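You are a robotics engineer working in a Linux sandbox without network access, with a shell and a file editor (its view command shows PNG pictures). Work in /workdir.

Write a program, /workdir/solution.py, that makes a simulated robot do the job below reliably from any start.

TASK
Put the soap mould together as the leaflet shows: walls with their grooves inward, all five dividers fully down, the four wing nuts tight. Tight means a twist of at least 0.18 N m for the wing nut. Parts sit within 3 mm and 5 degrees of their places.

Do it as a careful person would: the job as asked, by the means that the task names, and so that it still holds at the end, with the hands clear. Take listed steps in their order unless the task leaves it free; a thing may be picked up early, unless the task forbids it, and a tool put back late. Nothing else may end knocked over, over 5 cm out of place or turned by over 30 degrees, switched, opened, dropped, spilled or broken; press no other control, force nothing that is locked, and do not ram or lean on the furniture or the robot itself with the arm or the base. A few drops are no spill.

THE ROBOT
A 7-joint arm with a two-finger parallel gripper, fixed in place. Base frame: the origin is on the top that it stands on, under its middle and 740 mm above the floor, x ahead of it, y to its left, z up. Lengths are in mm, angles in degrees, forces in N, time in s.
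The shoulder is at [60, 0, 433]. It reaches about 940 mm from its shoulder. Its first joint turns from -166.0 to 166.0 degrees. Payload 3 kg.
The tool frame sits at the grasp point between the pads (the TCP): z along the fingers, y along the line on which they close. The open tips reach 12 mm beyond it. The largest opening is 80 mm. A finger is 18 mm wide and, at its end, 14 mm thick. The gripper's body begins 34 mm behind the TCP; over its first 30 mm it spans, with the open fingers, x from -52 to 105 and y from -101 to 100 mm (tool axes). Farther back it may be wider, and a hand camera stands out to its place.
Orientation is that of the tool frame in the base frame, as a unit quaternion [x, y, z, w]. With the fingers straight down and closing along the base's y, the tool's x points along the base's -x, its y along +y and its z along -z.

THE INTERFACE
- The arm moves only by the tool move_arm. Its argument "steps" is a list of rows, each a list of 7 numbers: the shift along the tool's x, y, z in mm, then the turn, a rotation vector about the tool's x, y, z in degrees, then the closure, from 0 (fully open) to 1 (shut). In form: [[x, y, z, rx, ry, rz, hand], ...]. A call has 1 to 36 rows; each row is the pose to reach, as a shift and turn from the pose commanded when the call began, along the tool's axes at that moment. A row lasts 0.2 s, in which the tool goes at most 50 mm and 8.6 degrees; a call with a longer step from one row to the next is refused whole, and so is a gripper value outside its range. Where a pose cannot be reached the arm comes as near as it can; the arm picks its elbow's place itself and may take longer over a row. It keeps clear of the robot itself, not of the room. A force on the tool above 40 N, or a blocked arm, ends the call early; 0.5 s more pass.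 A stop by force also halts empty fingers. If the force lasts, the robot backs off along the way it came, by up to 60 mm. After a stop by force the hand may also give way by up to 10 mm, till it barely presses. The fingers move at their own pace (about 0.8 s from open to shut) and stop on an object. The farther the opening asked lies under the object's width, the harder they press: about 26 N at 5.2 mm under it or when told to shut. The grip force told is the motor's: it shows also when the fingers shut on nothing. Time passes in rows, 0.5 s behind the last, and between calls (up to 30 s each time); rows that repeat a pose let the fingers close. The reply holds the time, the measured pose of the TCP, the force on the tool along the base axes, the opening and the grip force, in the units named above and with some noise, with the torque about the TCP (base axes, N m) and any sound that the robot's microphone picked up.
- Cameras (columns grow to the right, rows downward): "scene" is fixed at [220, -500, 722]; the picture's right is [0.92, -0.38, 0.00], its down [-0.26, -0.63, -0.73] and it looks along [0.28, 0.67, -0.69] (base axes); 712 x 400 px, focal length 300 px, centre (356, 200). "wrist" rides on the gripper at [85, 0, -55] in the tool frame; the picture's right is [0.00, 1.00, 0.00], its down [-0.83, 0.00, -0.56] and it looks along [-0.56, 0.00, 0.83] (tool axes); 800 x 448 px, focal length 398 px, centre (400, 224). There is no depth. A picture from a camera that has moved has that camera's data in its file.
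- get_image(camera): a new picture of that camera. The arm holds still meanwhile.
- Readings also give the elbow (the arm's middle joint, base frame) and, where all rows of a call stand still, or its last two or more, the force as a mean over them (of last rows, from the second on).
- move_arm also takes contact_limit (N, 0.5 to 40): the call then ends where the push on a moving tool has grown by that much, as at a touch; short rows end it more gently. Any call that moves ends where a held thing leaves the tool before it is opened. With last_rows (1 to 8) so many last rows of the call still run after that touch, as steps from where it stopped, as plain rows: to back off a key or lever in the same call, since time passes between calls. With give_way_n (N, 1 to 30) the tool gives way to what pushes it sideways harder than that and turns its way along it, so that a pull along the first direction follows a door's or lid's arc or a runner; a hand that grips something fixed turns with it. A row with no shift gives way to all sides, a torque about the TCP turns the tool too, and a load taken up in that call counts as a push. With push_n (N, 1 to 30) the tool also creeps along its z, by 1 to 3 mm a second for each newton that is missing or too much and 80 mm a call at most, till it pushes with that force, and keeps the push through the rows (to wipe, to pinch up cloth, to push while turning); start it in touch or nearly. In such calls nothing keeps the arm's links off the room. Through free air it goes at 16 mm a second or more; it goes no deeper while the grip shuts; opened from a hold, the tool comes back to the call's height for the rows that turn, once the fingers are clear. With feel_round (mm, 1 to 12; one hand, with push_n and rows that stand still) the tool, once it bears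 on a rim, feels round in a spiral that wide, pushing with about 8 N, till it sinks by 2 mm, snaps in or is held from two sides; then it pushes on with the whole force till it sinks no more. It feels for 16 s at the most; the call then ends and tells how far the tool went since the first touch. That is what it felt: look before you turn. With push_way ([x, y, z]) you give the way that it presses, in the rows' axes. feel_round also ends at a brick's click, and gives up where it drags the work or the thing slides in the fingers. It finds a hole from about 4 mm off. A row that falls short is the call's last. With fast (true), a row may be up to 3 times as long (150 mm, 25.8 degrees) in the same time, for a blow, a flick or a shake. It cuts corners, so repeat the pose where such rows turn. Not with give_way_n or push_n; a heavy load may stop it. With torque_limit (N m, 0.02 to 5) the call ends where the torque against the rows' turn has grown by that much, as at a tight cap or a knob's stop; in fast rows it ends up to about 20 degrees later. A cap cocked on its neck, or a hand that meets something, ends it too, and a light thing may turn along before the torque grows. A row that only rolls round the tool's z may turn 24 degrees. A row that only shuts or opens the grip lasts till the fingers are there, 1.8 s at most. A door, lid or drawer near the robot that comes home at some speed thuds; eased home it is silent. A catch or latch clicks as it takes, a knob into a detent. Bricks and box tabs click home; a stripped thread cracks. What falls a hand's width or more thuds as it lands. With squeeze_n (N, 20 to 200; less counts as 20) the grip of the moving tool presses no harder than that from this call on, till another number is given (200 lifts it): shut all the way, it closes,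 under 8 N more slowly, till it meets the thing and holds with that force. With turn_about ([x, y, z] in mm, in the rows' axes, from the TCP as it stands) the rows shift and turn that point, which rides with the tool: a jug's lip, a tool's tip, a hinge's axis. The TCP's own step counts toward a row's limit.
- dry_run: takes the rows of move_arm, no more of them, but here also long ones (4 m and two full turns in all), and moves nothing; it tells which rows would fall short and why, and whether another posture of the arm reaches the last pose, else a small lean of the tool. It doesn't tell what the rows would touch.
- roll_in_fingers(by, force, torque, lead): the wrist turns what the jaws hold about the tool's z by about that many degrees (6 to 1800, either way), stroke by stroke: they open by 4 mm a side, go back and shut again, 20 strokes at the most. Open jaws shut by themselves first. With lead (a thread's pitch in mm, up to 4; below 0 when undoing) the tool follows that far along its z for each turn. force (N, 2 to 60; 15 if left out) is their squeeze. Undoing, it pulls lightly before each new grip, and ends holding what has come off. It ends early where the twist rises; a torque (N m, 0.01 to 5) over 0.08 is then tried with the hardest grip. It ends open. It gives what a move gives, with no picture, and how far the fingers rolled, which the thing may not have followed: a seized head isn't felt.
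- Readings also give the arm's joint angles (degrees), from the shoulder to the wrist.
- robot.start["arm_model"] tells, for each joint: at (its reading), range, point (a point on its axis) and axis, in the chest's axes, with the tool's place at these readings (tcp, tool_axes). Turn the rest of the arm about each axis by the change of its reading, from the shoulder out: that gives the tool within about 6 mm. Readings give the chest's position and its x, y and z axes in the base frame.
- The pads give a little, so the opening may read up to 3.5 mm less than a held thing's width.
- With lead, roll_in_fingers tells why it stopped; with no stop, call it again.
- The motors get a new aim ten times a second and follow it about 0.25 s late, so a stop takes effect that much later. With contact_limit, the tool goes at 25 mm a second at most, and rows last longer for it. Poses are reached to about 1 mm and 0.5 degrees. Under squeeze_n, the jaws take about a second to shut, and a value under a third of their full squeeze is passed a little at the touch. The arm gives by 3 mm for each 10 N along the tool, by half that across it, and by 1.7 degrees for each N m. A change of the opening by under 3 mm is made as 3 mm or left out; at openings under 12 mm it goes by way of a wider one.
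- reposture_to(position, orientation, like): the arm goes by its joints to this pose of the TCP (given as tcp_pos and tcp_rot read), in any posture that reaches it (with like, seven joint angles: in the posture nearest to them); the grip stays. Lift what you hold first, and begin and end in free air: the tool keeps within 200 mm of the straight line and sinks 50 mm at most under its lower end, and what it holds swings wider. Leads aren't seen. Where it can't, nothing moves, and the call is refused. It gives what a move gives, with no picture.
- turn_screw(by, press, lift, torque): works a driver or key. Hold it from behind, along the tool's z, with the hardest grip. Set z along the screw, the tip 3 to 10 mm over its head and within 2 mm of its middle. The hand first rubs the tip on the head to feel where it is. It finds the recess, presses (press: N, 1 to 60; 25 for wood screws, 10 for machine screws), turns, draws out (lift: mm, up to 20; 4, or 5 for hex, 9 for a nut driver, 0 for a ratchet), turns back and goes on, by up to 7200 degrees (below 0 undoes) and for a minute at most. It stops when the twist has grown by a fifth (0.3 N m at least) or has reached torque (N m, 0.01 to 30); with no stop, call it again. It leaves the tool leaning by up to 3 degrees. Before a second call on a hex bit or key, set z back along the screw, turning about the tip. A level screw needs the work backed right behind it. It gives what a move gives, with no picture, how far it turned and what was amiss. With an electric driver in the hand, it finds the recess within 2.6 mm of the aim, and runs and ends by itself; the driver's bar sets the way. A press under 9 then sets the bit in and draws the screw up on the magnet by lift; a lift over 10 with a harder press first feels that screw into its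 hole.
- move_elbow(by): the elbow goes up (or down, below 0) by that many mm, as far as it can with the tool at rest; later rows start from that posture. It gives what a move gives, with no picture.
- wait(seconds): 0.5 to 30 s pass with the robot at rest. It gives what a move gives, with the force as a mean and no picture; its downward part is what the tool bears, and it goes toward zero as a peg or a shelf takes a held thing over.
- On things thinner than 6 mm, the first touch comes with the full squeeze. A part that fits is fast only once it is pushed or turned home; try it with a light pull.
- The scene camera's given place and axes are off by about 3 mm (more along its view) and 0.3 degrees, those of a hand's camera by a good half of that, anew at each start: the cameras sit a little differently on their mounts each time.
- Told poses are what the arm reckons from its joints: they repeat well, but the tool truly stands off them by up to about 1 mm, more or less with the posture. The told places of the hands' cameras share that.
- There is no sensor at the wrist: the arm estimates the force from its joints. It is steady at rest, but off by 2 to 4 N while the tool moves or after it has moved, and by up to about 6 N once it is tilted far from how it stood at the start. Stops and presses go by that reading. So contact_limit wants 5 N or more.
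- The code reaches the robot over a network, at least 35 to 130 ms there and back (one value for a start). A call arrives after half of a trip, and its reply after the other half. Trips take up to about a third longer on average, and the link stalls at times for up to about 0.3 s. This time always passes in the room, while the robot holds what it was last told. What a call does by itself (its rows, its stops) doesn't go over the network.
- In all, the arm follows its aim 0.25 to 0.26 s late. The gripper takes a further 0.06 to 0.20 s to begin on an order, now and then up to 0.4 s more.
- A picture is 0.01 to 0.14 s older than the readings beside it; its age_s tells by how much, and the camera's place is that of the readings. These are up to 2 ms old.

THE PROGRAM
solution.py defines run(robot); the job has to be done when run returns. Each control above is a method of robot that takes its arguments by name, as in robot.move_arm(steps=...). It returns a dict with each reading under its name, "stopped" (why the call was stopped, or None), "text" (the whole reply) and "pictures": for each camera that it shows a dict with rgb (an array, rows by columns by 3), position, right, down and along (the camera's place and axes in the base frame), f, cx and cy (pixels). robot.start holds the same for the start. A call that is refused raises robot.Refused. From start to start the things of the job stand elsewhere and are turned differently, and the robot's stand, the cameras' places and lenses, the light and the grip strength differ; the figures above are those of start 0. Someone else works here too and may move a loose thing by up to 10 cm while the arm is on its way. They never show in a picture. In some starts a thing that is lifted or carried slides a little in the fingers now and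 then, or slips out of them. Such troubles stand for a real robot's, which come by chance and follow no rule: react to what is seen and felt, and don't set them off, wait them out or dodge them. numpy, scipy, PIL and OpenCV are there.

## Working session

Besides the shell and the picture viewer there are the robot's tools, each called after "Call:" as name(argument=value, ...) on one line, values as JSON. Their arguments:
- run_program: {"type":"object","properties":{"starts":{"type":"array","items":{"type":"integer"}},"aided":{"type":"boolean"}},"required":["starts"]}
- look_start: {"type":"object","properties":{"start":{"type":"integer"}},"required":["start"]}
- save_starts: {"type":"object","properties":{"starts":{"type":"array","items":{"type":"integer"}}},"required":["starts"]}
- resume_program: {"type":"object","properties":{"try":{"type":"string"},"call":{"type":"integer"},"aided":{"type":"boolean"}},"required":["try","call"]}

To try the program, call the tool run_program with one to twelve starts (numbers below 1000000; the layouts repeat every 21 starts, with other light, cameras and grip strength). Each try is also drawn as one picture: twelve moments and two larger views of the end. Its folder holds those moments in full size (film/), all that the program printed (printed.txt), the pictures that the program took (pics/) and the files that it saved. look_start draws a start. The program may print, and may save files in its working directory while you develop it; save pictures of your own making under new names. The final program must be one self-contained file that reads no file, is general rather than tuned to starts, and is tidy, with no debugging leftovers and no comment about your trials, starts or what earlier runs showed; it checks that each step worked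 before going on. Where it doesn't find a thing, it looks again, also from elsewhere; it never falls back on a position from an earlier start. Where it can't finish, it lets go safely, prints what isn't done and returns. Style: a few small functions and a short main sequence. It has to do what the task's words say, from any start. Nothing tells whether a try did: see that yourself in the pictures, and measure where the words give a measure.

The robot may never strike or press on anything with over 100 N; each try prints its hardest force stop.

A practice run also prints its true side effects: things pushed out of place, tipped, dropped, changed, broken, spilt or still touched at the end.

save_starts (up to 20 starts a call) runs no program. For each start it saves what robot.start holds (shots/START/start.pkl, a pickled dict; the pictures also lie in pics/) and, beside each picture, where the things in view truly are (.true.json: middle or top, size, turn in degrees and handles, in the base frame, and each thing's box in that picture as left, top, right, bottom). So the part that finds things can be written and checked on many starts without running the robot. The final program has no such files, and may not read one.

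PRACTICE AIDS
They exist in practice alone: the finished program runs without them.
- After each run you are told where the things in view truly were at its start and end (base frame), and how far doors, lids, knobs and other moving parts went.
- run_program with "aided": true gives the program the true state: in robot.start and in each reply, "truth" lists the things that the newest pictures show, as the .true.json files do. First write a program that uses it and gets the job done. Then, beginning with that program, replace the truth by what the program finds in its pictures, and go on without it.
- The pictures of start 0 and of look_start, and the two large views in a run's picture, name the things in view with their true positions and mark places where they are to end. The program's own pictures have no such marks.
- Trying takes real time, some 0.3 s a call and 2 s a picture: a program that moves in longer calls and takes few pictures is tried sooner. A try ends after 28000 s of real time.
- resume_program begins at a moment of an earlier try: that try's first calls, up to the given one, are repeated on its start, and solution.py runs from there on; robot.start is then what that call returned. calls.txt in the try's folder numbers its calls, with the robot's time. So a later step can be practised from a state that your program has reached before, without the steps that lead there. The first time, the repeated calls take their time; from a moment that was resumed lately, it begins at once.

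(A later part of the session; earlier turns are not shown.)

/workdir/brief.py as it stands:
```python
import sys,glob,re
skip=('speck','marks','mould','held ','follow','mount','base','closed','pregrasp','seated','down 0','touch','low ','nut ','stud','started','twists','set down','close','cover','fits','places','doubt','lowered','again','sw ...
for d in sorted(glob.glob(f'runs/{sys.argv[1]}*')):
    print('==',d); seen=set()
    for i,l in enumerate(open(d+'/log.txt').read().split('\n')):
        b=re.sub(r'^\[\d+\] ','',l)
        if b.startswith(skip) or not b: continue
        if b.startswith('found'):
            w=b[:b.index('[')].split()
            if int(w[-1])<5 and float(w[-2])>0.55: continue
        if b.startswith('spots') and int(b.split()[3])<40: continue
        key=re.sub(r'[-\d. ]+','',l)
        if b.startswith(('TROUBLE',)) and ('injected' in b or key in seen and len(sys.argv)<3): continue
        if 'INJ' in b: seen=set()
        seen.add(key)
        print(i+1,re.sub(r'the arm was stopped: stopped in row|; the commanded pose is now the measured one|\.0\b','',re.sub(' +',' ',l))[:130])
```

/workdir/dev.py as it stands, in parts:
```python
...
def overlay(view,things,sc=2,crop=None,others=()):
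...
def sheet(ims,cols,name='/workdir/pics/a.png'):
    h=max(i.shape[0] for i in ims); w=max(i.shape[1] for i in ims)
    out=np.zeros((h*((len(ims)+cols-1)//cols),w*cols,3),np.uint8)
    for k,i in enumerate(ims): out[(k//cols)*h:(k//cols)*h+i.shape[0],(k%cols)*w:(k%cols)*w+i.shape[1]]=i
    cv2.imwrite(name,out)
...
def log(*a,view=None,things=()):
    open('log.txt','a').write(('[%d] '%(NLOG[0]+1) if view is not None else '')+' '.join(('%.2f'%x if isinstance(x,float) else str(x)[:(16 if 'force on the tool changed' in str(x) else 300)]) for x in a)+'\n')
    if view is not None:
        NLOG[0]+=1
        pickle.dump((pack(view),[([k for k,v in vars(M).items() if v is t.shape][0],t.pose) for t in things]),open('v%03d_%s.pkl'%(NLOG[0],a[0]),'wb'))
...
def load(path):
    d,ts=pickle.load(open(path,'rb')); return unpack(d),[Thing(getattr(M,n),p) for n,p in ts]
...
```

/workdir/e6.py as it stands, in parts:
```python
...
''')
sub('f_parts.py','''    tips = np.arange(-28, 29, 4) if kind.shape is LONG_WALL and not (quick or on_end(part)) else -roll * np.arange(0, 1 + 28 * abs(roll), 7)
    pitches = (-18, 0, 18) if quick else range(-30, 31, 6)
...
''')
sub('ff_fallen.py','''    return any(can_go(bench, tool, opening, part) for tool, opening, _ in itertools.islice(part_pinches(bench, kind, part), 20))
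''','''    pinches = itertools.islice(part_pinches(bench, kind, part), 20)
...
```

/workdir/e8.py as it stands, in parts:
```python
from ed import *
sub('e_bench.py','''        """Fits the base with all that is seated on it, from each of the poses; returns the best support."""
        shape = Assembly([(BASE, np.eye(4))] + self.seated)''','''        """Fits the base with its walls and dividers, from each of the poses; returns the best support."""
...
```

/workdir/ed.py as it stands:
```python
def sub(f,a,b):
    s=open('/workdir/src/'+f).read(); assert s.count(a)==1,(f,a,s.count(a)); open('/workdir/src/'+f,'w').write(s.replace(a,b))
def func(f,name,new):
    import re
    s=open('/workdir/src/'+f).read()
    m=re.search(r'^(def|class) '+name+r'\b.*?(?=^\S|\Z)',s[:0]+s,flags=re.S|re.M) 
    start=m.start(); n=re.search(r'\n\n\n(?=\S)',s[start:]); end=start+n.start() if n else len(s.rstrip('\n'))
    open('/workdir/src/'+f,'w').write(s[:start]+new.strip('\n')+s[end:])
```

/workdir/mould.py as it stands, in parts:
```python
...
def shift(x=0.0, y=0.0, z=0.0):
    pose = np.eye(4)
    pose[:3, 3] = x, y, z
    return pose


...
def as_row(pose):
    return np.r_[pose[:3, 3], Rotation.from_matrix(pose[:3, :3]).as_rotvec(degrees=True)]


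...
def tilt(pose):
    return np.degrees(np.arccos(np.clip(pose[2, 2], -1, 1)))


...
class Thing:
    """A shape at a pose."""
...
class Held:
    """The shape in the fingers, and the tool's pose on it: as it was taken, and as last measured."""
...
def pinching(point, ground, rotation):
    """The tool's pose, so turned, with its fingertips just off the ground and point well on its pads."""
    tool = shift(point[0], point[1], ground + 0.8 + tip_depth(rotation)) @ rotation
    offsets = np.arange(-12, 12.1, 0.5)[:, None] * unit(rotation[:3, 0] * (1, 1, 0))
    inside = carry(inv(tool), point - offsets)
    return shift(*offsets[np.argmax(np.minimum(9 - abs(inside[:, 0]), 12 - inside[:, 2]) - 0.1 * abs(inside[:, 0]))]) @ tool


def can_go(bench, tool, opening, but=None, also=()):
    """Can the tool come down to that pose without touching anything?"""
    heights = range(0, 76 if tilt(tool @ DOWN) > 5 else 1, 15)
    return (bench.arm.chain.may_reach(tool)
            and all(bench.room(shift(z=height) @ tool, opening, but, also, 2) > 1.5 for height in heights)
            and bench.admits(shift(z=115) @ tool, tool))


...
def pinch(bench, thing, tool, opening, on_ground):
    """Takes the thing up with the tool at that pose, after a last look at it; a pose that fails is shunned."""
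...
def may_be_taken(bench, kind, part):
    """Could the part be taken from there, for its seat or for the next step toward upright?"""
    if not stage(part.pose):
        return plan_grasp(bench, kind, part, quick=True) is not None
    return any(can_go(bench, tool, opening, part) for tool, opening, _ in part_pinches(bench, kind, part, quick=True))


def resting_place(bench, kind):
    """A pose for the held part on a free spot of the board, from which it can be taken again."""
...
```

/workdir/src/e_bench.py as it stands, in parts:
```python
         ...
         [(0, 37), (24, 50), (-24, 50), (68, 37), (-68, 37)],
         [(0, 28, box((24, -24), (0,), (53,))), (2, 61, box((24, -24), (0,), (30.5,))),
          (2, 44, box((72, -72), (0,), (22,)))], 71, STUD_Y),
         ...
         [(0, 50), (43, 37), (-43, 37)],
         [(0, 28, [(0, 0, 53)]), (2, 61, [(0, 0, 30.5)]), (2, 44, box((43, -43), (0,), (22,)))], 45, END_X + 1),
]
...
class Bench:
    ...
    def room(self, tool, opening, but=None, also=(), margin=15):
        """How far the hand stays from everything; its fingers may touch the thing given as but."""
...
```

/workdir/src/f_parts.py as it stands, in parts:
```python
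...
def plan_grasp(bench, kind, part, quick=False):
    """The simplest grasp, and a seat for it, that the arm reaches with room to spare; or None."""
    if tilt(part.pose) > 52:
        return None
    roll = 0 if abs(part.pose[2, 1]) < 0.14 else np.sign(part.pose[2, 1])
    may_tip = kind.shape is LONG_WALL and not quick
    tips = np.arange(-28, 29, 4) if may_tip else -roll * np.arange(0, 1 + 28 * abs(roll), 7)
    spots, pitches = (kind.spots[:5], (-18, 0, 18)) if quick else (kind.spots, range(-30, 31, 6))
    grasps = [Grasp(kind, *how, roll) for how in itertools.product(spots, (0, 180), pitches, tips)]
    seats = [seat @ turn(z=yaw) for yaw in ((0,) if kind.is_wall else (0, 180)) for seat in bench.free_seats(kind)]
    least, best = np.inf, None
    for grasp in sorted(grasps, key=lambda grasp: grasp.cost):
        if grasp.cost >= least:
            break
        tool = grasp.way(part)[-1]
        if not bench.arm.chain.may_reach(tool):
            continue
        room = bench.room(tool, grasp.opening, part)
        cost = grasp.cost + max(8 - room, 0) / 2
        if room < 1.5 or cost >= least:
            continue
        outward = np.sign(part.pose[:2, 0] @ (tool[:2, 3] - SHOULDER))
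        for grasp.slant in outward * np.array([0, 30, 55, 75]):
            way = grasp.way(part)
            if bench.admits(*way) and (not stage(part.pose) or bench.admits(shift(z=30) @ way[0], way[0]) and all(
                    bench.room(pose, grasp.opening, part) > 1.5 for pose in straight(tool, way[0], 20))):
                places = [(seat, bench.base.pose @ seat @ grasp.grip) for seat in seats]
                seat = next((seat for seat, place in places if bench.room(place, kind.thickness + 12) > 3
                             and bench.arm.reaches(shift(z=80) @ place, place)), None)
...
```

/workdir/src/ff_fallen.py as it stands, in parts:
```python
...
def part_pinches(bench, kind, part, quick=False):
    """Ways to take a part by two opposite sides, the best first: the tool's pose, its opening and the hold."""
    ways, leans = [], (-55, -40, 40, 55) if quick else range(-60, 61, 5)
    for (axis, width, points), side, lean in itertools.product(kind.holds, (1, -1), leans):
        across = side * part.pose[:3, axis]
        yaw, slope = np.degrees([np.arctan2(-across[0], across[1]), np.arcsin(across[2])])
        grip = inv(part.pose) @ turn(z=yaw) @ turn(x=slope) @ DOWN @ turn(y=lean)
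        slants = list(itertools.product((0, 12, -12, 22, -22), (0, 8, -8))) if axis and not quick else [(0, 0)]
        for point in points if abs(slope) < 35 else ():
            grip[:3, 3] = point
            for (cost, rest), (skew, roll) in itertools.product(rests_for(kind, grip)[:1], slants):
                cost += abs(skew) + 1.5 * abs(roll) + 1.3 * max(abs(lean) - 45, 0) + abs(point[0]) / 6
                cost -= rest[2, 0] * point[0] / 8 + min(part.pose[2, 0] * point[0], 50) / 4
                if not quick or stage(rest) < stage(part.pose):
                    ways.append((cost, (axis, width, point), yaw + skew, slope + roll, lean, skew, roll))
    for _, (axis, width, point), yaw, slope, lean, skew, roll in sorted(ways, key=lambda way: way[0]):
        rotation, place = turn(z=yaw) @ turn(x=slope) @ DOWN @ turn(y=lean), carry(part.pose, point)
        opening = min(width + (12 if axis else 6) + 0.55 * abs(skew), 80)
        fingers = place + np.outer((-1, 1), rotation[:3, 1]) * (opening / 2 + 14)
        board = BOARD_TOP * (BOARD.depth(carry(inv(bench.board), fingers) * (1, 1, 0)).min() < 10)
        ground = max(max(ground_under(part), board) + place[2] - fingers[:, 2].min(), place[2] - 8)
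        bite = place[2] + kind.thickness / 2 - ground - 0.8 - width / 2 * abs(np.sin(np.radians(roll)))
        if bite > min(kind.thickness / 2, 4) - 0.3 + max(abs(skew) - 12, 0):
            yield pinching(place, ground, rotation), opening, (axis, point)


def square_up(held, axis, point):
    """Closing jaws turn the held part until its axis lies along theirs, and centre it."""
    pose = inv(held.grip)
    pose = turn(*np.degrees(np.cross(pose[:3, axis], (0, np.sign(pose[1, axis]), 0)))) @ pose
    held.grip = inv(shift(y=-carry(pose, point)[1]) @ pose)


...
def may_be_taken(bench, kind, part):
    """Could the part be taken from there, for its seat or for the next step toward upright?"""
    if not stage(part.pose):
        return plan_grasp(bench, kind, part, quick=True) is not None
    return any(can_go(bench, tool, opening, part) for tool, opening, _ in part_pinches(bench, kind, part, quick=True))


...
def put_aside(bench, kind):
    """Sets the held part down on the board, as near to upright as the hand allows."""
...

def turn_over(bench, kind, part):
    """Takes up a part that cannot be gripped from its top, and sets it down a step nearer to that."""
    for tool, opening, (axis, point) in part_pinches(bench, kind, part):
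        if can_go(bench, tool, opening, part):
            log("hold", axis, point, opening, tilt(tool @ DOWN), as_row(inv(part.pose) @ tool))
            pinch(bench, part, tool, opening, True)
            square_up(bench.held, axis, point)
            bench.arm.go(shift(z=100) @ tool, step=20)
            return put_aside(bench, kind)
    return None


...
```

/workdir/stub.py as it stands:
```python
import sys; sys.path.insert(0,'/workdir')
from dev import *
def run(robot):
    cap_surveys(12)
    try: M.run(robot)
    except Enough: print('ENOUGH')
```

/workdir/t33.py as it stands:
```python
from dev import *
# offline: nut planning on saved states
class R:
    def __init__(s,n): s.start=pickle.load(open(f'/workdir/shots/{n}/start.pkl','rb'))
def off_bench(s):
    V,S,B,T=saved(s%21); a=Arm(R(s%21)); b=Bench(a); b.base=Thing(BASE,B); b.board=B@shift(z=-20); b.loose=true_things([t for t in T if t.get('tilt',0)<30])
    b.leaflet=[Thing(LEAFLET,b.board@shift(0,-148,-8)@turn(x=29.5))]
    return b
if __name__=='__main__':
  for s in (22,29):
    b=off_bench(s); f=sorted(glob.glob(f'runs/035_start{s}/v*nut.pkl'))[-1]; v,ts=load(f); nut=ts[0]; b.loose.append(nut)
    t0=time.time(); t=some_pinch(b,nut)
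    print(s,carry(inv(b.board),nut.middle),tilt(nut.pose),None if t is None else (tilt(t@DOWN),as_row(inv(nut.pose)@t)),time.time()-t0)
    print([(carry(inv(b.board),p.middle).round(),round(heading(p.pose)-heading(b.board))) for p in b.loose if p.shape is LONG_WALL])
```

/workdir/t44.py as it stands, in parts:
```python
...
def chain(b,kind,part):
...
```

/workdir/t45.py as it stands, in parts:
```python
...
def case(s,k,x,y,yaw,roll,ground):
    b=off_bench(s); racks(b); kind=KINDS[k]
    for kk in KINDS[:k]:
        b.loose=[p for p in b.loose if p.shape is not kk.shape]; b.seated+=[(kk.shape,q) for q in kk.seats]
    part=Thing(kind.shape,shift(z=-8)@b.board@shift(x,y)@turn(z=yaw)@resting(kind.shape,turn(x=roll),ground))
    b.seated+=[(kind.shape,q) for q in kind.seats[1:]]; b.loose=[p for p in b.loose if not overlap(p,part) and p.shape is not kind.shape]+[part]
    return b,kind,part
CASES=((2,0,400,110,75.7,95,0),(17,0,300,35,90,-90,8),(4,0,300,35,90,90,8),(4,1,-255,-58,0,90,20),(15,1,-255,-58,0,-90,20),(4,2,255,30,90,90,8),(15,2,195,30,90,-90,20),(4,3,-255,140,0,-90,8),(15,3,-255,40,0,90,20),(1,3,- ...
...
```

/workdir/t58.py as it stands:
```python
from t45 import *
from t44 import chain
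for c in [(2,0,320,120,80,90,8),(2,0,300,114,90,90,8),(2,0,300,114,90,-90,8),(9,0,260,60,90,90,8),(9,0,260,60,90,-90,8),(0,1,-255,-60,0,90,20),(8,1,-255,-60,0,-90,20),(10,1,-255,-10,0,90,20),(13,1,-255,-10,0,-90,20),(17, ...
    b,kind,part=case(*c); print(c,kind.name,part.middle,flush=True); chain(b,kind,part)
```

```bash
cd /workdir; python brief.py 050 | cut -c1-125 | head -190
```

```text
== runs/050_start0
11 found long wall 0.22 0.62 5 [374. 90. 21.]
39 TROUBLE place  6: the held thing left the tool 146.80 [ 319.6 -135.7 129.8] 0.00
54 [18] fallen end wall 91 [-244. -51. 16.]
61 INJECTED end wall -9.48 7.40 14.63
77 [24] fallen end wall 90 [-244. -51. 16.]
84 [29] fallen end wall 90 [-244. -51. 15.]
89 hold 2 [-15. 0. 22.5] 63.60 40.00 [-16.47 -7.78 22.77 -89.84 40.53 -22.35]
92 pinched 44.80 26.00
94 place [ 90. 137. 66.] [-1. -0. -0.] 46.47
97 hold 1 (-52, 0, 37) 20.00 45.00 [ -59.65 -0. 39. -166.3 0. -68.89]
100 pinched 8.10 26.00
102 place [ -0. 162. 22.5] [0. 0. 1.] 44.81
115 hold 2 [-15. 0. 22.5] 63.60 40.00 [-16.47 -7.78 22.77 -89.84 40.54 -22.36]
118 TROUBLE place a part is not where it was 519.10 [ 272.3 -154.7 76.1] 64.30
132 [48] fallen end wall 90 [-192. -134. -5.]
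138 nudge True [ 26.38 -16. 10.04] 0.00 [79.8 5.63 0. ]
139 nudged None [78.73 4.8 0.28] [-3.7, -2, 7.6]
153 [53] fallen end wall 90 [-115. -130. -5.]
158 nudge True [-56.09 -16. 10. ] 0.00 [79.97 2.35 0. ]
159 nudged None [79.82 1.71 0.18] [-4.8, -2, 6.1]
175 TROUBLE place a end wall is missing or cannot be gripped 809.70 [443.8 -21.3 212.4] 79.90
== runs/050_start10
19 INJECTED long wall 8.28 1.79 -2.25
37 [6] fallen long wall 90 [304. 29. 8.]
52 hold 2 [84. 0. 22.5] 57.00 35.00 [ 85. -7.79 22.51 33.83 -107.28 -107.28]
55 pinched 45.00 41.80
57 place [ 30. 137. 122.] [ 1. -0. -0.] 54.56
60 hold 1 (48, 0, 40) 30.00 45.00 [ 55.65 -0. 42. 166.28 -0. -68.93]
64 pinched 18.00 41.90
66 place [-60. 162. 22.5] [0. 0. 1.] 45.08
81 INJECTED end wall 16.05 -1.98 -11.75
86 found cross divider 0.85 0.63 5 [-254. 17. 31.]
97 [31] fallen end wall 57 [-179. -5. 29.]
112 hold 2 [ 0. 0. 22.5] 63.60 38.05 [-0.56 6.75 26.91 87.53 9.64 25.4 ]
115 pinched 45.60 40.70
117 place [-150. 187. 4.] [ 0. 1. -0.] 15.45
119 place [-150. 187. 4.] [-0. 1. 0.] 15.92
122 hold 2 [-15. 0. 22.5] 57.00 45.00 [-17. 10.79 22.51 84.92 35.18 35.18]
125 pinched 44.20 41.70
127 place [-30. 162. 66.] [-1. 0. -0.] 45.12
130 hold 1 (-52, 0, 37) 20.00 45.00 [-59.65 0.01 39. 166.29 0. 68.91]
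133 pinched 8.00 42.00
135 place [-30. 162. 22.5] [-0. -0. 1.] 45.21
150 INJECTED long divider 16.24 -7.43 7.69
164 [59] fallen long divider 59 [140. 19. 17.]
179 hold 0 [-24. 0. 53.] 34.00 30.00 [-24.01 -6.57 57.01 -70.3 70.3 68.62]
182 pinched 27.00 42.30
184 place [-150. 162. 1.5] [ 0. -1. 0.] 1.18
187 hold 0 [24. 0. 53.] 34.00 45.00 [ 24. -13.26 55.01 -100.86 100.86 41.74]
190 pinched 26.60 42.50
192 place [-30. 162. 30.5] [-0. -0. 1.] 45.11
207 INJECTED cross divider 18.72 9.73 -14.35
209 REPOSTURE [-120.1 22.6 150. 140.6 7.9 87.7 32.3] [ 27.68 -19.16 -0. 139.98 15.36 90.17 23.5 ]
220 [83] fallen cross divider 90 [-178. -24. 16.]
245 hold 2 (0, 0, 30.5) 73.00 0.09 [ -0.47 -4.78 30.51 6.06 124.42 124.42]
248 pinched 60.00 41.60
250 place [-150. 162. 1.5] [ 0. -1. 0.] 5.81
253 hold 0 (0, 0, 53) 34.00 45.00 [ 0. -13.26 55.01 -100.86 100.86 41.74]
256 pinched 26.60 42.20
258 place [-30. 162. 30.5] [-0. -0. 1.] 45.23
271 final [0.65 0.66 0.8 0.75 0.79 0.75 0.75 0.84 0.8 0.77]
== runs/050_start13
19 INJECTED long wall 16.65 1.08 -4.86
37 [6] fallen long wall 90 [291. 27. 9.]
52 hold 2 [84. 0. 22.5] 57.00 35.00 [ 84.99 -7.79 22.46 33.77 -107.33 -107.33]
55 pinched 45.00 30.70
57 place [-30. 137. 122.] [ 1. -0. -0.] 54.97
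60 hold 1 (48, 0, 40) 30.00 45.00 [ 55.65 -0. 42. -166.29 -0. 68.91]
64 pinched 18.10 31.10
66 place [270. 62. 22.5] [0. 0. 1.] 45.05
81 INJECTED end wall 10.32 -1.50 -10.86
86 found cross divider 0.84 0.60 5 [-254. 17. 31.]
100 [30] fallen end wall 57 [-176. -4. 30.]
115 hold 2 [ 0. 0. 22.5] 63.60 37.93 [-0.53 6.29 26.59 87.52 9.92 25.71]
118 pinched 11.80 30.70
120 TROUBLE place a part has slipped in the fingers 538.80 [323.3 195.2 146.1] 8.00
121 STILL HELD
140 [44] fallen cross divider 5 [-256. 12. 30.]
147 [49] fallen long divider 0 [173. 29. 31.]
155 TROUBLE place a end wall is missing or cannot be gripped 655.90 [768.1 224.4 241.8] 80.00
176 [54] fallen cross divider 5 [-256. 13. 31.]
196 found cross divider 0.64 0.49 5 [-256. 13. 32.]
211 [68] fallen long divider 0 [173. 29. 31.]
238 [74] fallen cross divider 4 [-256. 13. 30.]
247 [81] fallen long divider 0 [173. 29. 31.]
274 [87] fallen cross divider 5 [-256. 13. 31.]
== runs/050_start17
19 INJECTED long wall 17.15 8.56 -13.35
58 down 1 stopped in row 6 [ 0.21 0.85 -56.45 0.16 -0.07 0.01] [-1.2, -0.1, 1.3]
62 down 2 stopped in row 6 [ 0.45 0.02 -56.17 0.06 -0.13 0.06] [-1.3, -1.4, 1.5]
66 down 3 stopped in row 6 [ -0.08 0.93 -55.45 -0.05 0.05 0.13] [-1.8, -0.5, -0.7]
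70 down 4 stopped in row 6 [ -0.09 1.9 -58.44 0.17 0.14 -0.17] [-1.1, 0.1, 1.4]
74 down 5 None [-0.72 -0.6 -0.24 0.39 0.01 0.09] [-1.1, -4.2, 9.2]
78 INJECTED end wall 16.04 5.91 -7.83
86 found end wall 0.78 0.55 2 [-256. -79. 23.]
94 [29] fallen end wall 21 [-206. -63. 22.]
122 INJECTED long divider -17.17 5.93 14.70
136 [48] fallen long divider 90 [181. 40. 14.]
152 hold 0 [-24. 0. 53.] 34.00 0.04 [-24. 4.8 52.98 69.15 69.15 -69.37]
155 pinched 0.00 19.40
156 TROUBLE place the fingers missed a part 645.10 [754. 156.9 30.5] 0.00
173 TROUBLE place a long divider is missing or cannot be gripped 726.50 [636. 243.5 227.9] 79.60
185 [64] fallen long divider 107 [190. 30. 10.]
191 hold 0 [-24. 0. 53.] 34.00 15.00 [-24.02 9.12 46.57 67.88 -67.88 70.17]
194 pinched 0.00 18.80
210 [72] fallen long divider 107 [191. 30. 10.]
216 hold 0 [-24. 0. 53.] 34.00 15.00 [-24.01 9.24 46.58 68.04 68.04 -70.07]
219 pinched 0.00 20.50
235 [80] fallen long divider 107 [191. 30. 10.]
241 hold 0 [24. 0. 53.] 34.00 15.00 [ 24. 9. 46.62 67.94 67.94 -70.13]
244 pinched 0.00 17.70
260 [88] fallen long divider 107 [191. 30. 10.]
266 hold 0 [24. 0. 53.] 34.00 15.00 [ 24. 9.22 46.55 67.92 -67.92 70.15]
269 pinched 0.00 20.50
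== runs/050_start2
18 [5] fallen long wall 85 [400. 110. 5.]
25 INJECTED long wall 8.13 -5.69 7.66
45 [13] fallen long wall 89 [317. 82. 9.]
52 [18] fallen long wall 95 [400. 109. 5.]
57 hold 2 [84. 0. 22.5] 57.00 45.00 [ 85.99 -7.65 22.59 41.72 -100.88 -100.88]
60 pinched 45.10 28.10
62 place [120. 137. 122.] [ 1. -0. -0.] 44.78
65 hold 1 (48, 0, 40) 30.00 45.56 [ 55.51 -0.28 41.98 163.12 11.41 -67.62]
68 pinched 17.90 28.10
70 place [270. 62. 22.5] [0. 0. 1.] 45.16
83 nudge True [-104.15 23.6 19.9 ] 27.00 [-78.43 15.78 0.03]
84 nudged None [-76.15 15.85 2.79] [4.9, -0.5, 4.2]
102 [37] fallen long wall 92 [390. 87. 7.]
107 hold 2 [-60. 0. 22.5] 57.00 35.06 [ -61.34 7.72 22.16 -35.92 105.67 -105.67]
110 pinched 45.10 27.90
112 place [120. 137. 122.] [-1. -0. 0.] 52.46
115 hold 1 (-48, 0, 40) 30.00 45.00 [-55.65 -0. 42. 0. 135.02 0. ]
118 pinched 17.90 28.30
120 place [270. 62. 22.5] [-0. -0. 1.] 44.94
135 INJECTED end wall 11.73 9.93 -2.19
158 [55] fallen end wall 92 [-196. -12. 18.]
173 hold 2 [-15. 0. 22.5] 63.60 30.06 [-15.74 7.64 22.23 83.88 18.59 37.12]
176 pinched 47.60 27.70
178 place [120. 137. 66.] [-1. 0. 0.] 54.28
180 TROUBLE place the arm was stop 827.00 [623.9 33. 147.9] 47.60
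181 STILL HELD
183 place [120. 137. 66.] [-1. 0. 0.] 53.44
201 [71] fallen end wall 90 [120. 131. 66.]
206 hold 1 (-52, 0, 37) 20.00 45.00 [ -59.65 -0.02 38.99 -166.27 0. -68.96]
209 TROUBLE place a part is not where it was 954.00 [630.4 12.1 179.2] 19.90
226 [78] fallen end wall 90 [120. 131. 66.]
231 hold 1 (-52, 0, 37) 20.00 45.00 [ -59.65 -0.01 38.99 -166.25 0. -69. ]
251 [85] fallen end wall 90 [120. 131. 66.]
256 hold 1 (-52, 0, 37) 20.00 45.00 [ -59.65 -0.03 39. -166.28 0. -68.92]
279 [92] fallen end wall 90 [120. 131. 66.]
284 hold 1 (-52, 0, 37) 20.00 45.00 [-59.65 -0.02 38.99 166.25 0. 68.99]
304 [99] fallen end wall 90 [120. 131. 66.]
309 hold 1 (-52, 0, 37) 20.00 45.00 [ -59.65 -0. 39. -166.29 0. -68.9 ]
== runs/050_start8
5 found cross divider 0.78 0.55 0 [-254. 103. 32.]
11 found end wall 0.82 0.52 1 [-254. -35. 26.]
38 pushed stopped in row 9 [ 0.45 -0.44 -3.46 -0.07 0.03 0.03] [1, -0.7, 1.3]
42 INJECTED end wall 11.84 -2.71 -14.18
47 found cross divider 0.82 0.53 4 [-255. 15. 31.]
62 [20] fallen end wall 56 [-179. -7. 29.]
77 hold 2 [ 0. 0. 22.5] 63.60 38.87 [-0.23 7.39 27.46 87.55 10.03 25.62]
80 pinched 29.90 32.40
82 TROUBLE place a part has slipped in the fingers 335.40 [320. 191.5 146.4] 7.10
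83 STILL HELD
101 [34] fallen end wall 90 [-191. 12. 18.]
106 hold 2 [-15. 0. 22.5] 57.00 30.00 [-15.72 -7.66 22.48 34.11 107.07 107.07]
109 pinched 44.50 32.30
111 place [ 0. 112. 66.] [-1. 0. 0.] 56.44
114 hold 1 (-52, 0, 37) 20.00 45.00 [-59.65 0. 39. 166.3 0. 68.88]
117 TROUBLE place a part is not where it was 492.80 [516.6 310.4 178.4] 20.40
133 [44] fallen end wall 91 [-2. 90. 53.]
138 hold 2 [52. 0. 22.5] 57.00 40.01 [ 58.94 3.82 22.32 69.16 -69.47 -69.47]
141 pinched 45.20 31.50
143 place [ -0. 137. 66.] [ 1. -0. -0.] 2.39
146 hold 1 (52, 0, 37) 20.00 45.00 [ 59.65 -0. 39. 0. -134.99 -0. ]
149 pinched 8.20 31.60
151 place [ -0. 162. 22.5] [ 0. -0. 1.] 45.16
166 INJECTED long divider -17.65 7.16 -4.04
180 [62] fallen long divider 2 [220. 26. 32.]
193 TROUBLE place a part is not where it was 868.10 [723.1 227.2 155.9] 19.70
209 [75] fallen long divider 5 [220. 26. 30.]
216 [80] fallen long divider 5 [220. 26. 30.]
223 TROUBLE place the fingers missed the long divider 1028.30 [716.7 225. 45.2] 8.80
227 found long divider 0.84 0.75 6 [212. 33. 31.]
241 found long divider 0.84 0.75 6 [212. 33. 31.]
255 found long divider 0.84 0.75 6 [211. 33. 31.]
```

```bash
cd /workdir; sed -n '111,118p' runs/050_start8/log.txt | cut -c1-200; sed -n '84,92p;115,118p' runs/050_start0/log.txt | cut -c1-200; cat show.py | head -20
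```

```text
place [  0. 112.  66.] [-1.  0.  0.] 56.44
[37] swung 0.77 [-0.8  -0.01 -1.82 -0.05 -2.22 -0.06]
lowered [-0.55 -0.27 -0.26  0.   -0.23  0.09] [0.6, -1.8, 2.1]
hold 1 (-52, 0, 37) 20.00 45.00 [-59.65   0.    39.   166.3    0.    68.88]
[38] again 0.22 [ 1.53 -0.42 -1.44 -0.13 -1.56 -1.82]
[39] again 0.22 [ 1.49 -0.1  -1.33  0.18 -1.55 -1.79]
TROUBLE place a part is not where it was 492.80 [516.6 310.4 178.4] 20.40
follow 0.62 [500.81 194.68  27.24   0.14   0.01   0.05]
[29] fallen end wall 90 [-244.  -51.   15.]
speck 0.58 [-98.19 125.6    4.29] 99.84
speck 0.44 [-210.54  212.14    4.3 ] 142.79
speck 0.49 [-132.33  160.46    4.29] 117.12
speck 0.44 [ 92.66 164.38   4.3 ] 117.09
hold 2 [-15.    0.   22.5] 63.60 40.00 [-16.47  -7.78  22.77 -89.84  40.53 -22.35]
[30] again 0.88 [-0.41  0.48 -0.14  0.09 -0.01 -0.08]
touch -2.83 [-1.82 -0.07  2.04 -0.07 -0.12  0.19]
pinched 44.80 26.00
hold 2 [-15.    0.   22.5] 63.60 40.00 [-16.47  -7.78  22.77 -89.84  40.54 -22.36]
[42] again 0.18 [-2.41 -0.35  0.82  0.13 -0.07  0.06]
[43] again 0.19 [-3.52 -0.29  0.82  0.13 -0.1   0.09]
TROUBLE place a part is not where it was 519.10 [ 272.3 -154.7   76.1] 64.30
from dev import *
d=sys.argv[1]; fs=sorted(glob.glob(f'runs/{d}*/v*.pkl')); sel=[int(x) for x in sys.argv[4:]] or range(1,len(fs)+1)
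ims=[]
for k in sel:
    v,ts=load(fs[k-1]); im=overlay(v,ts[-1:],int(sys.argv[2]),int(sys.argv[3]) or None,others=ts[:-1]); cv2.putText(im,os.path.basename(fs[k-1])[:-4],(5,15),0,.5,(0,255,255),1); ims.append(im)
sheet(ims,min(len(ims),max(1,1600//ims[0].shape[1])))
```

```bash
cd /workdir; cat > pick.py <<'EOF'
from dev import *
ims=[]
for a in sys.argv[1:]:
    d,k=a.split(':'); f=sorted(glob.glob(f'runs/{d}/v*.pkl'))[int(k)-1]
    v,ts=load(f); im=overlay(v,ts[-1:],1,None,others=ts[:-1]); im=cv2.resize(im,None,fx=.66,fy=.66,interpolation=cv2.INTER_AREA); cv2.putText(im,a,(5,15),0,.5,(0,255,255),1); ims.append(im)
sheet(ims,min(3,len(ims)))
EOF
python pick.py 050_start8:37 050_start8:38 050_start0:42 050_start2:72 050_start17:65 050_start13:31
```

```text
(no output)
```

View /workdir/pics/a.png

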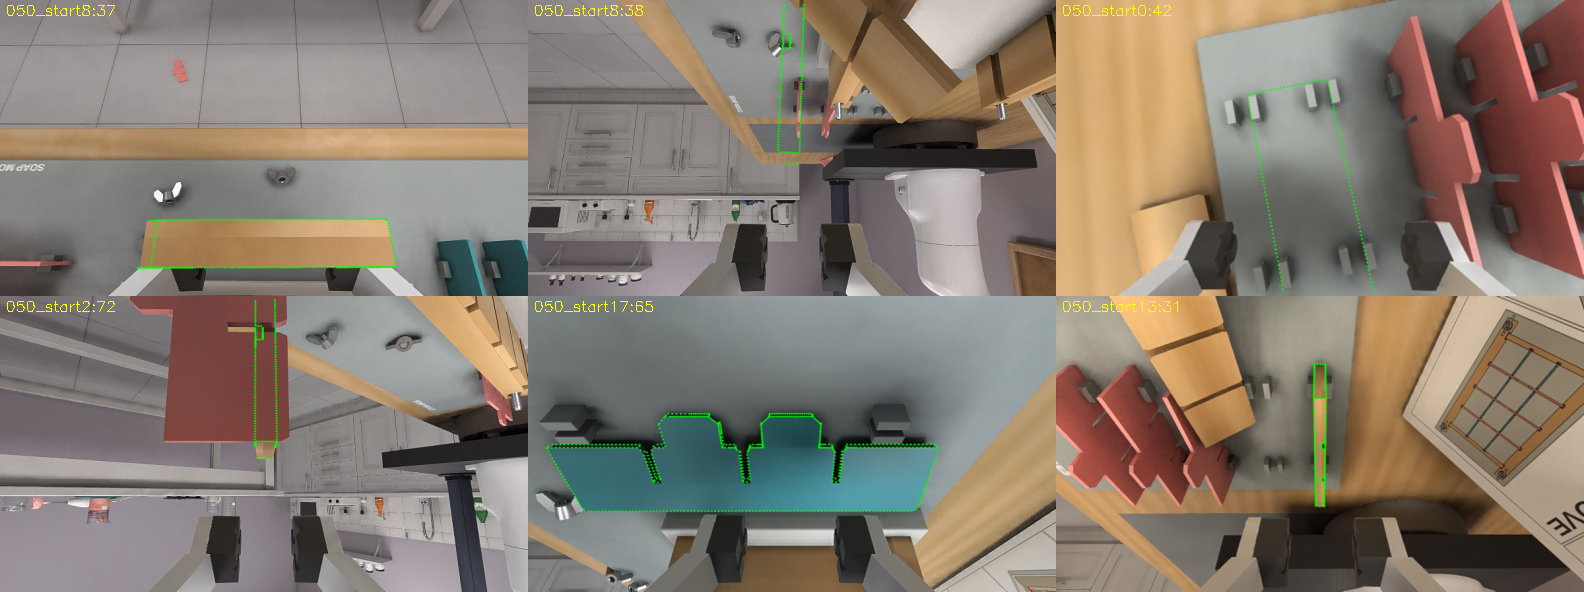

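```bash
cd /workdir; cat > e.py <<'EOF'
from ed import *
sub('ff_fallen.py','''        if bite > min(kind.thickness / 2, 4) - 0.3 + max(abs(skew) - 12, 0):
            yield pinching(place, ground, rotation), opening, (axis, point)
''','''        if bite > min(kind.thickness / 2, 4) - 0.3 + max(abs(skew) - 12, 0):
            tool = pinching(place, ground, rotation)
            if (can_go(bench, tool, opening, part) and bench.room(tool, opening, margin=1) > 0.7
                    and bench.room(tool, width, part, margin=1) > 0):
                yield tool, opening, (axis, point)
''')
sub('ff_fallen.py','''    return any(can_go(bench, tool, opening, part) for tool, opening, _ in part_pinches(bench, kind, part, quick=True))
''','''    return any(part_pinches(bench, kind, part, quick=True))
''')
func('ff_fallen.py','turn_over','''
def turn_over(bench, kind, part):
    """Takes up a part that cannot be gripped from its top, and sets it down a step nearer to that."""
    for tool, opening, (axis, point) in part_pinches(bench, kind, part):
        log("hold", axis, point, opening, tilt(tool @ DOWN), as_row(inv(part.pose) @ tool))
        pinch(bench, part, tool, opening, True)
        square_up(bench.held, axis, point)
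        bench.arm.go(shift(z=100) @ tool, step=20)
        return put_aside(bench, kind)
    return None
''')
sub('e_bench.py','box((24, -24), (0,), (53,))','box((24, -24), (0,), (55,))')
sub('e_bench.py','[(0, 0, 53)]','[(0, 0, 55)]')
sub('f_parts.py','if tilt(part.pose) > 52:','if tilt(part.pose) > 62:')
sub('f_parts.py','''        if room < 1.5 or cost >= least:
''','''        if room < 1.5 or cost >= least or bench.room(tool, kind.thickness, part, margin=1) < 0:
''')
EOF
python e.py; grep -n "def room" -A12 src/e_bench.py | head -3
cat > t59.py <<'EOF'
from t45 import *
from t44 import chain,CASES
for c in list(CASES[1:])+[(8,1,-179,-7,-8,57,21),(8,1,-196,-12,0,90,21),(17,2,190,30,90,107,8),(17,2,190,30,90,-107,8),(17,2,181,40,90,90,20)]:
    b,kind,part=case(*c); print(c,kind.name,part.middle,flush=True); chain(b,kind,part)
EOF
time python t59.py
```

```text
123:    def room(self, tool, opening, but=None, also=(), margin=15):
124-        """How far the hand stays from everything; its fingers may touch the thing given as but."""
125-        fingers = [Thing(JAWS[side], tool @ shift(y=side * opening / 2)) for side in (-1, 1)]
(17, 0, 300, 35, 90, -90, 8) long wall [850. 180.  17.]
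   pinch 2 [-108.    0.   22.] open 57 lean 31 turn 8 0.3s -> [  0. 137. 122.] [-1.  0.  0.] lean 60 0.1s
   pinch 1 (-48, 0, 40) open 30 lean 45 turn 0 0.1s -> [-60. 187.  22.] [0. 0. 1.] lean 45 0.2s
   take [ 0.  0. 40.] lean 0 0.2s
(4, 0, 300, 35, 90, 90, 8) long wall [686. 516.  17.]
   pinch 2 [108.   0.  22.] open 64 lean 17 turn 14 0.9s -> [ 30. 187.   9.] [0. 1. 0.] lean 14 0.2s
   pinch 2 [84.  0. 22.] open 57 lean 40 turn 0 0.2s -> [ 60. 137. 122.] [1. 0. 0.] lean 50 0.1s
   pinch 1 (48, 0, 40) open 30 lean 45 turn 0 0.2s -> [ 30. 187.  22.] [0. 0. 1.] lean 45 0.2s
   take [ 0.  0. 40.] lean 0 0.2s
(4, 1, -255, -58, 0, 90, 20) end wall [360.  58.  24.]
   pinch 2 [ 0.  0. 22.] open 57 lean 36 turn 8 0.4s -> [ 60. 137.  66.] [1. 0. 0.] lean 55 0.4s
   pinch 1 (52, 0, 37) open 20 lean 45 turn 0 0.1s -> [ 30. 162.  22.] [0. 0. 1.] lean 45 0.1s
   take [ 0.  0. 37.] lean 0 0.0s
(15, 1, -255, -58, 0, -90, 20) end wall [  58. -289.   24.]
   pinch 2 [ 0.  0. 22.] open 57 lean 36 turn 8 0.4s -> [ 90. 137.  66.] [1. 0. 0.] lean 55 0.1s
   pinch 1 (52, 0, 37) open 20 lean 45 turn 0 0.1s -> [ 90. 162.  22.] [0. 0. 1.] lean 45 0.1s
   take [15.  0. 37.] lean 6 0.1s
(4, 2, 255, 30, 90, 90, 8) long divider [658. 481.  10.]
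   pinch 2 [24.  0. 30.] open 73 lean 0 turn 0 0.1s -> [240. 162.   2.] [0. 1. 0.] lean 0 1.5s
   pinch 0 [24.  0. 55.] open 34 lean 0 turn 0 0.1s -> [ 60. 162.   2.] [0. 1. 0.] lean 0 0.1s
   pinch 0 [24.  0. 55.] open 34 lean 45 turn 0 0.1s -> [180. 162.  30.] [0. 0. 1.] lean 45 1.2s
   take [ 0.  0. 37.] lean 0 0.0s
(15, 2, 195, 30, 90, -90, 20) long divider [ 438. -545.   22.]
   pinch 0 [-24.   0.  55.] open 34 lean 0 turn 0 0.1s -> [ 90. 162.   2.] [ 0. -1.  0.] lean 0 0.1s
   pinch 0 [24.  0. 55.] open 34 lean 45 turn 0 0.1s -> [150. 162.  30.] [0. 0. 1.] lean 45 0.4s
   take [ 0.  0. 37.] lean 0 0.0s
(4, 3, -255, 140, 0, -90, 8) cross divider [220. 198.  10.]
   pinch 2 (0, 0, 30.5) open 73 lean 20 turn 0 0.2s -> [150. 162.   2.] [ 0. -1.  0.] lean 20 0.4s
   pinch 0 (0, 0, 55) open 34 lean 45 turn 0 0.0s -> [  0. 162.  30.] [0. 0. 1.] lean 45 0.6s
   take [ 0.  0. 50.] lean 0 0.0s
(15, 3, -255, 40, 0, 90, 20) cross divider [ 127. -219.   22.]
   pinch 0 (0, 0, 55) open 34 lean 45 turn 0 0.1s -> [ -0. 162.  30.] [0. 0. 1.] lean 45 0.9s
   take [ 0.  0. 50.] lean 0 0.0s
(1, 3, -255, 40, 0, 40, 8) cross divider [375.  29.  32.]
   take [ 0.  0. 50.] lean 28 0.9s
(8, 1, -179, -7, -8, 57, 21) end wall [321. 188.  37.]
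   pinch 2 [ 0.  0. 22.] open 57 lean 34 turn 0 5.3s -> [-60. 187.   4.] [0. 1. 0.] lean 10 0.2s
   pinch 2 [15.  0. 22.] open 57 lean 45 turn 0 0.1s -> [  0. 112.  66.] [1. 0. 0.] lean 45 0.0s
   pinch 1 (52, 0, 37) open 20 lean 45 turn 0 0.1s -> [-30. 162.  22.] [0. 0. 1.] lean 45 0.1s
   take [ 0.  0. 37.] lean 0 0.0s
(8, 1, -196, -12, 0, 90, 21) end wall [304. 183.  25.]
   pinch 2 [35.  0. 22.] open 57 lean 0 turn 0 0.5s -> [-60. 187.   4.] [0. 1. 0.] lean 0 0.2s
   pinch 2 [15.  0. 22.] open 57 lean 45 turn 0 0.1s -> [  0. 112.  66.] [1. 0. 0.] lean 45 0.0s
   pinch 1 (52, 0, 37) open 20 lean 45 turn 0 0.1s -> [-30. 162.  22.] [0. 0. 1.] lean 45 0.1s
   take [ 0.  0. 37.] lean 0 0.0s
(17, 2, 190, 30, 90, 107, 8) long divider [740. 175.  18.]
   pinch 0 [24.  0. 55.] open 34 lean 5 turn 0 0.1s -> [180. 162.   2.] [0. 1. 0.] lean 12 1.5s
   pinch 0 [24.  0. 55.] open 34 lean 0 turn 0 0.0s -> [-30. 162.   2.] [0. 1. 0.] lean 0 0.1s
   pinch 0 [24.  0. 55.] open 34 lean 45 turn 0 0.0s -> [-90. 137.  30.] [0. 0. 1.] lean 45 0.2s
   take [24.  0. 50.] lean 0 0.0s
(17, 2, 190, 30, 90, -107, 8) long divider [740. 175.  18.]
   pinch 0 [-24.   0.  55.] open 34 lean 5 turn 0 0.1s -> [180. 162.   2.] [ 0. -1.  0.] lean 12 1.5s
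   pinch 0 [24.  0. 55.] open 34 lean 0 turn 0 0.0s -> [210. 162.   2.] [ 0. -1.  0.] lean 0 0.5s
   pinch 0 [-24.   0.  55.] open 34 lean 45 turn 0 0.0s -> [-90. 137.  30.] [0. 0. 1.] lean 45 0.4s
   take [-24.   0.  50.] lean 0 0.0s
(17, 2, 181, 40, 90, 90, 20) long divider [731. 185.  22.]
   pinch 0 [-24.   0.  55.] open 34 lean 0 turn 0 0.1s -> [-30. 162.   2.] [0. 1. 0.] lean 0 0.1s
   pinch 0 [24.  0. 55.] open 34 lean 45 turn 0 0.0s -> [-90. 137.  30.] [0. 0. 1.] lean 45 0.2s
   take [24.  0. 50.] lean 0 0.0s
real	0m25.226s
user	0m24.917s
sys	0m0.269s
```

```bash
cd /workdir; cat > t60.py <<'EOF'
from t45 import *
b,kind,part=case(17,2,190,30,90,107,8)
t,o,h=next(part_pinches(b,kind,part)); b.loose.remove(part); b.held=Held(kind.shape,inv(part.pose)@t); square_up(b.held,*h); b.arm.pose=t; b.arm.opening=o-12
pose=resting_place(b,kind); part=Thing(kind.shape,pose)
print(as_row(inv(b.board)@pose), may_be_taken(b,kind,part),[(round(tilt(t@DOWN)),as_row(inv(pose)@t)) for t,o,h in part_pinches(b,kind,part,True)])
b.loose.append(part); print(may_be_taken(b,kind,part),[(round(tilt(t@DOWN)),b.room(t,o,margin=5)) for t,o,h in part_pinches(b,kind,part,True)])
EOF
python t60.py
```

```text
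[180. 132.   2.   0. 127. 127.] False []
False []
```

```bash
cd /workdir; cat > e.py <<'EOF'
from ed import *
sub('ff_fallen.py','''can_go(bench, tool, opening, part) and bench.room(tool, opening, margin=1) > 0.7''','''can_go(bench, tool, opening, part, [part]) and bench.room(tool, opening, None, [part], 1) > 0.7''')
EOF
python e.py; python t58.py | grep -c take; python build.py; cp stub.py solution.py; cp -r src src_051; cat summ3.py
```

```text
8
1955 lines; over 125: []
import sys,glob,re
for d in sorted(glob.glob(f'runs/{sys.argv[1]}_start*'),key=lambda d:int(d.split('start')[1])):
    L=open(d+'/log.txt').read().split('\n')
    picks=sum(l.startswith('pick') for l in L)
    downs=''.join(l.split()[1] for l in L if l.startswith('down'))
    studs=''.join(l.split()[1] for l in L if l.startswith('stud'))
    lows=[l.split()[1].split('.')[0] if l.startswith('low') else 'X' for l in L if l.startswith(('low','NOT LOW'))]
    print('==',d[5:],'picks',picks,'downs',downs,'studs',studs,'tight',[int(l.split()[1]) for l in L if l.startswith('tight')],'low',' '.join(lows),'|',open(d+'/printed.txt').read()[-150:].strip())
    for i,l in enumerate(L):
        if l.startswith(('TROUBLE','REPOST','STILL','NO PINCH','levelled')): print('   ',i+1,re.sub(r'the arm was stopped: stopped in row|; the commanded pose is now the measured one|TROUBLE ','',l)[:150])
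```

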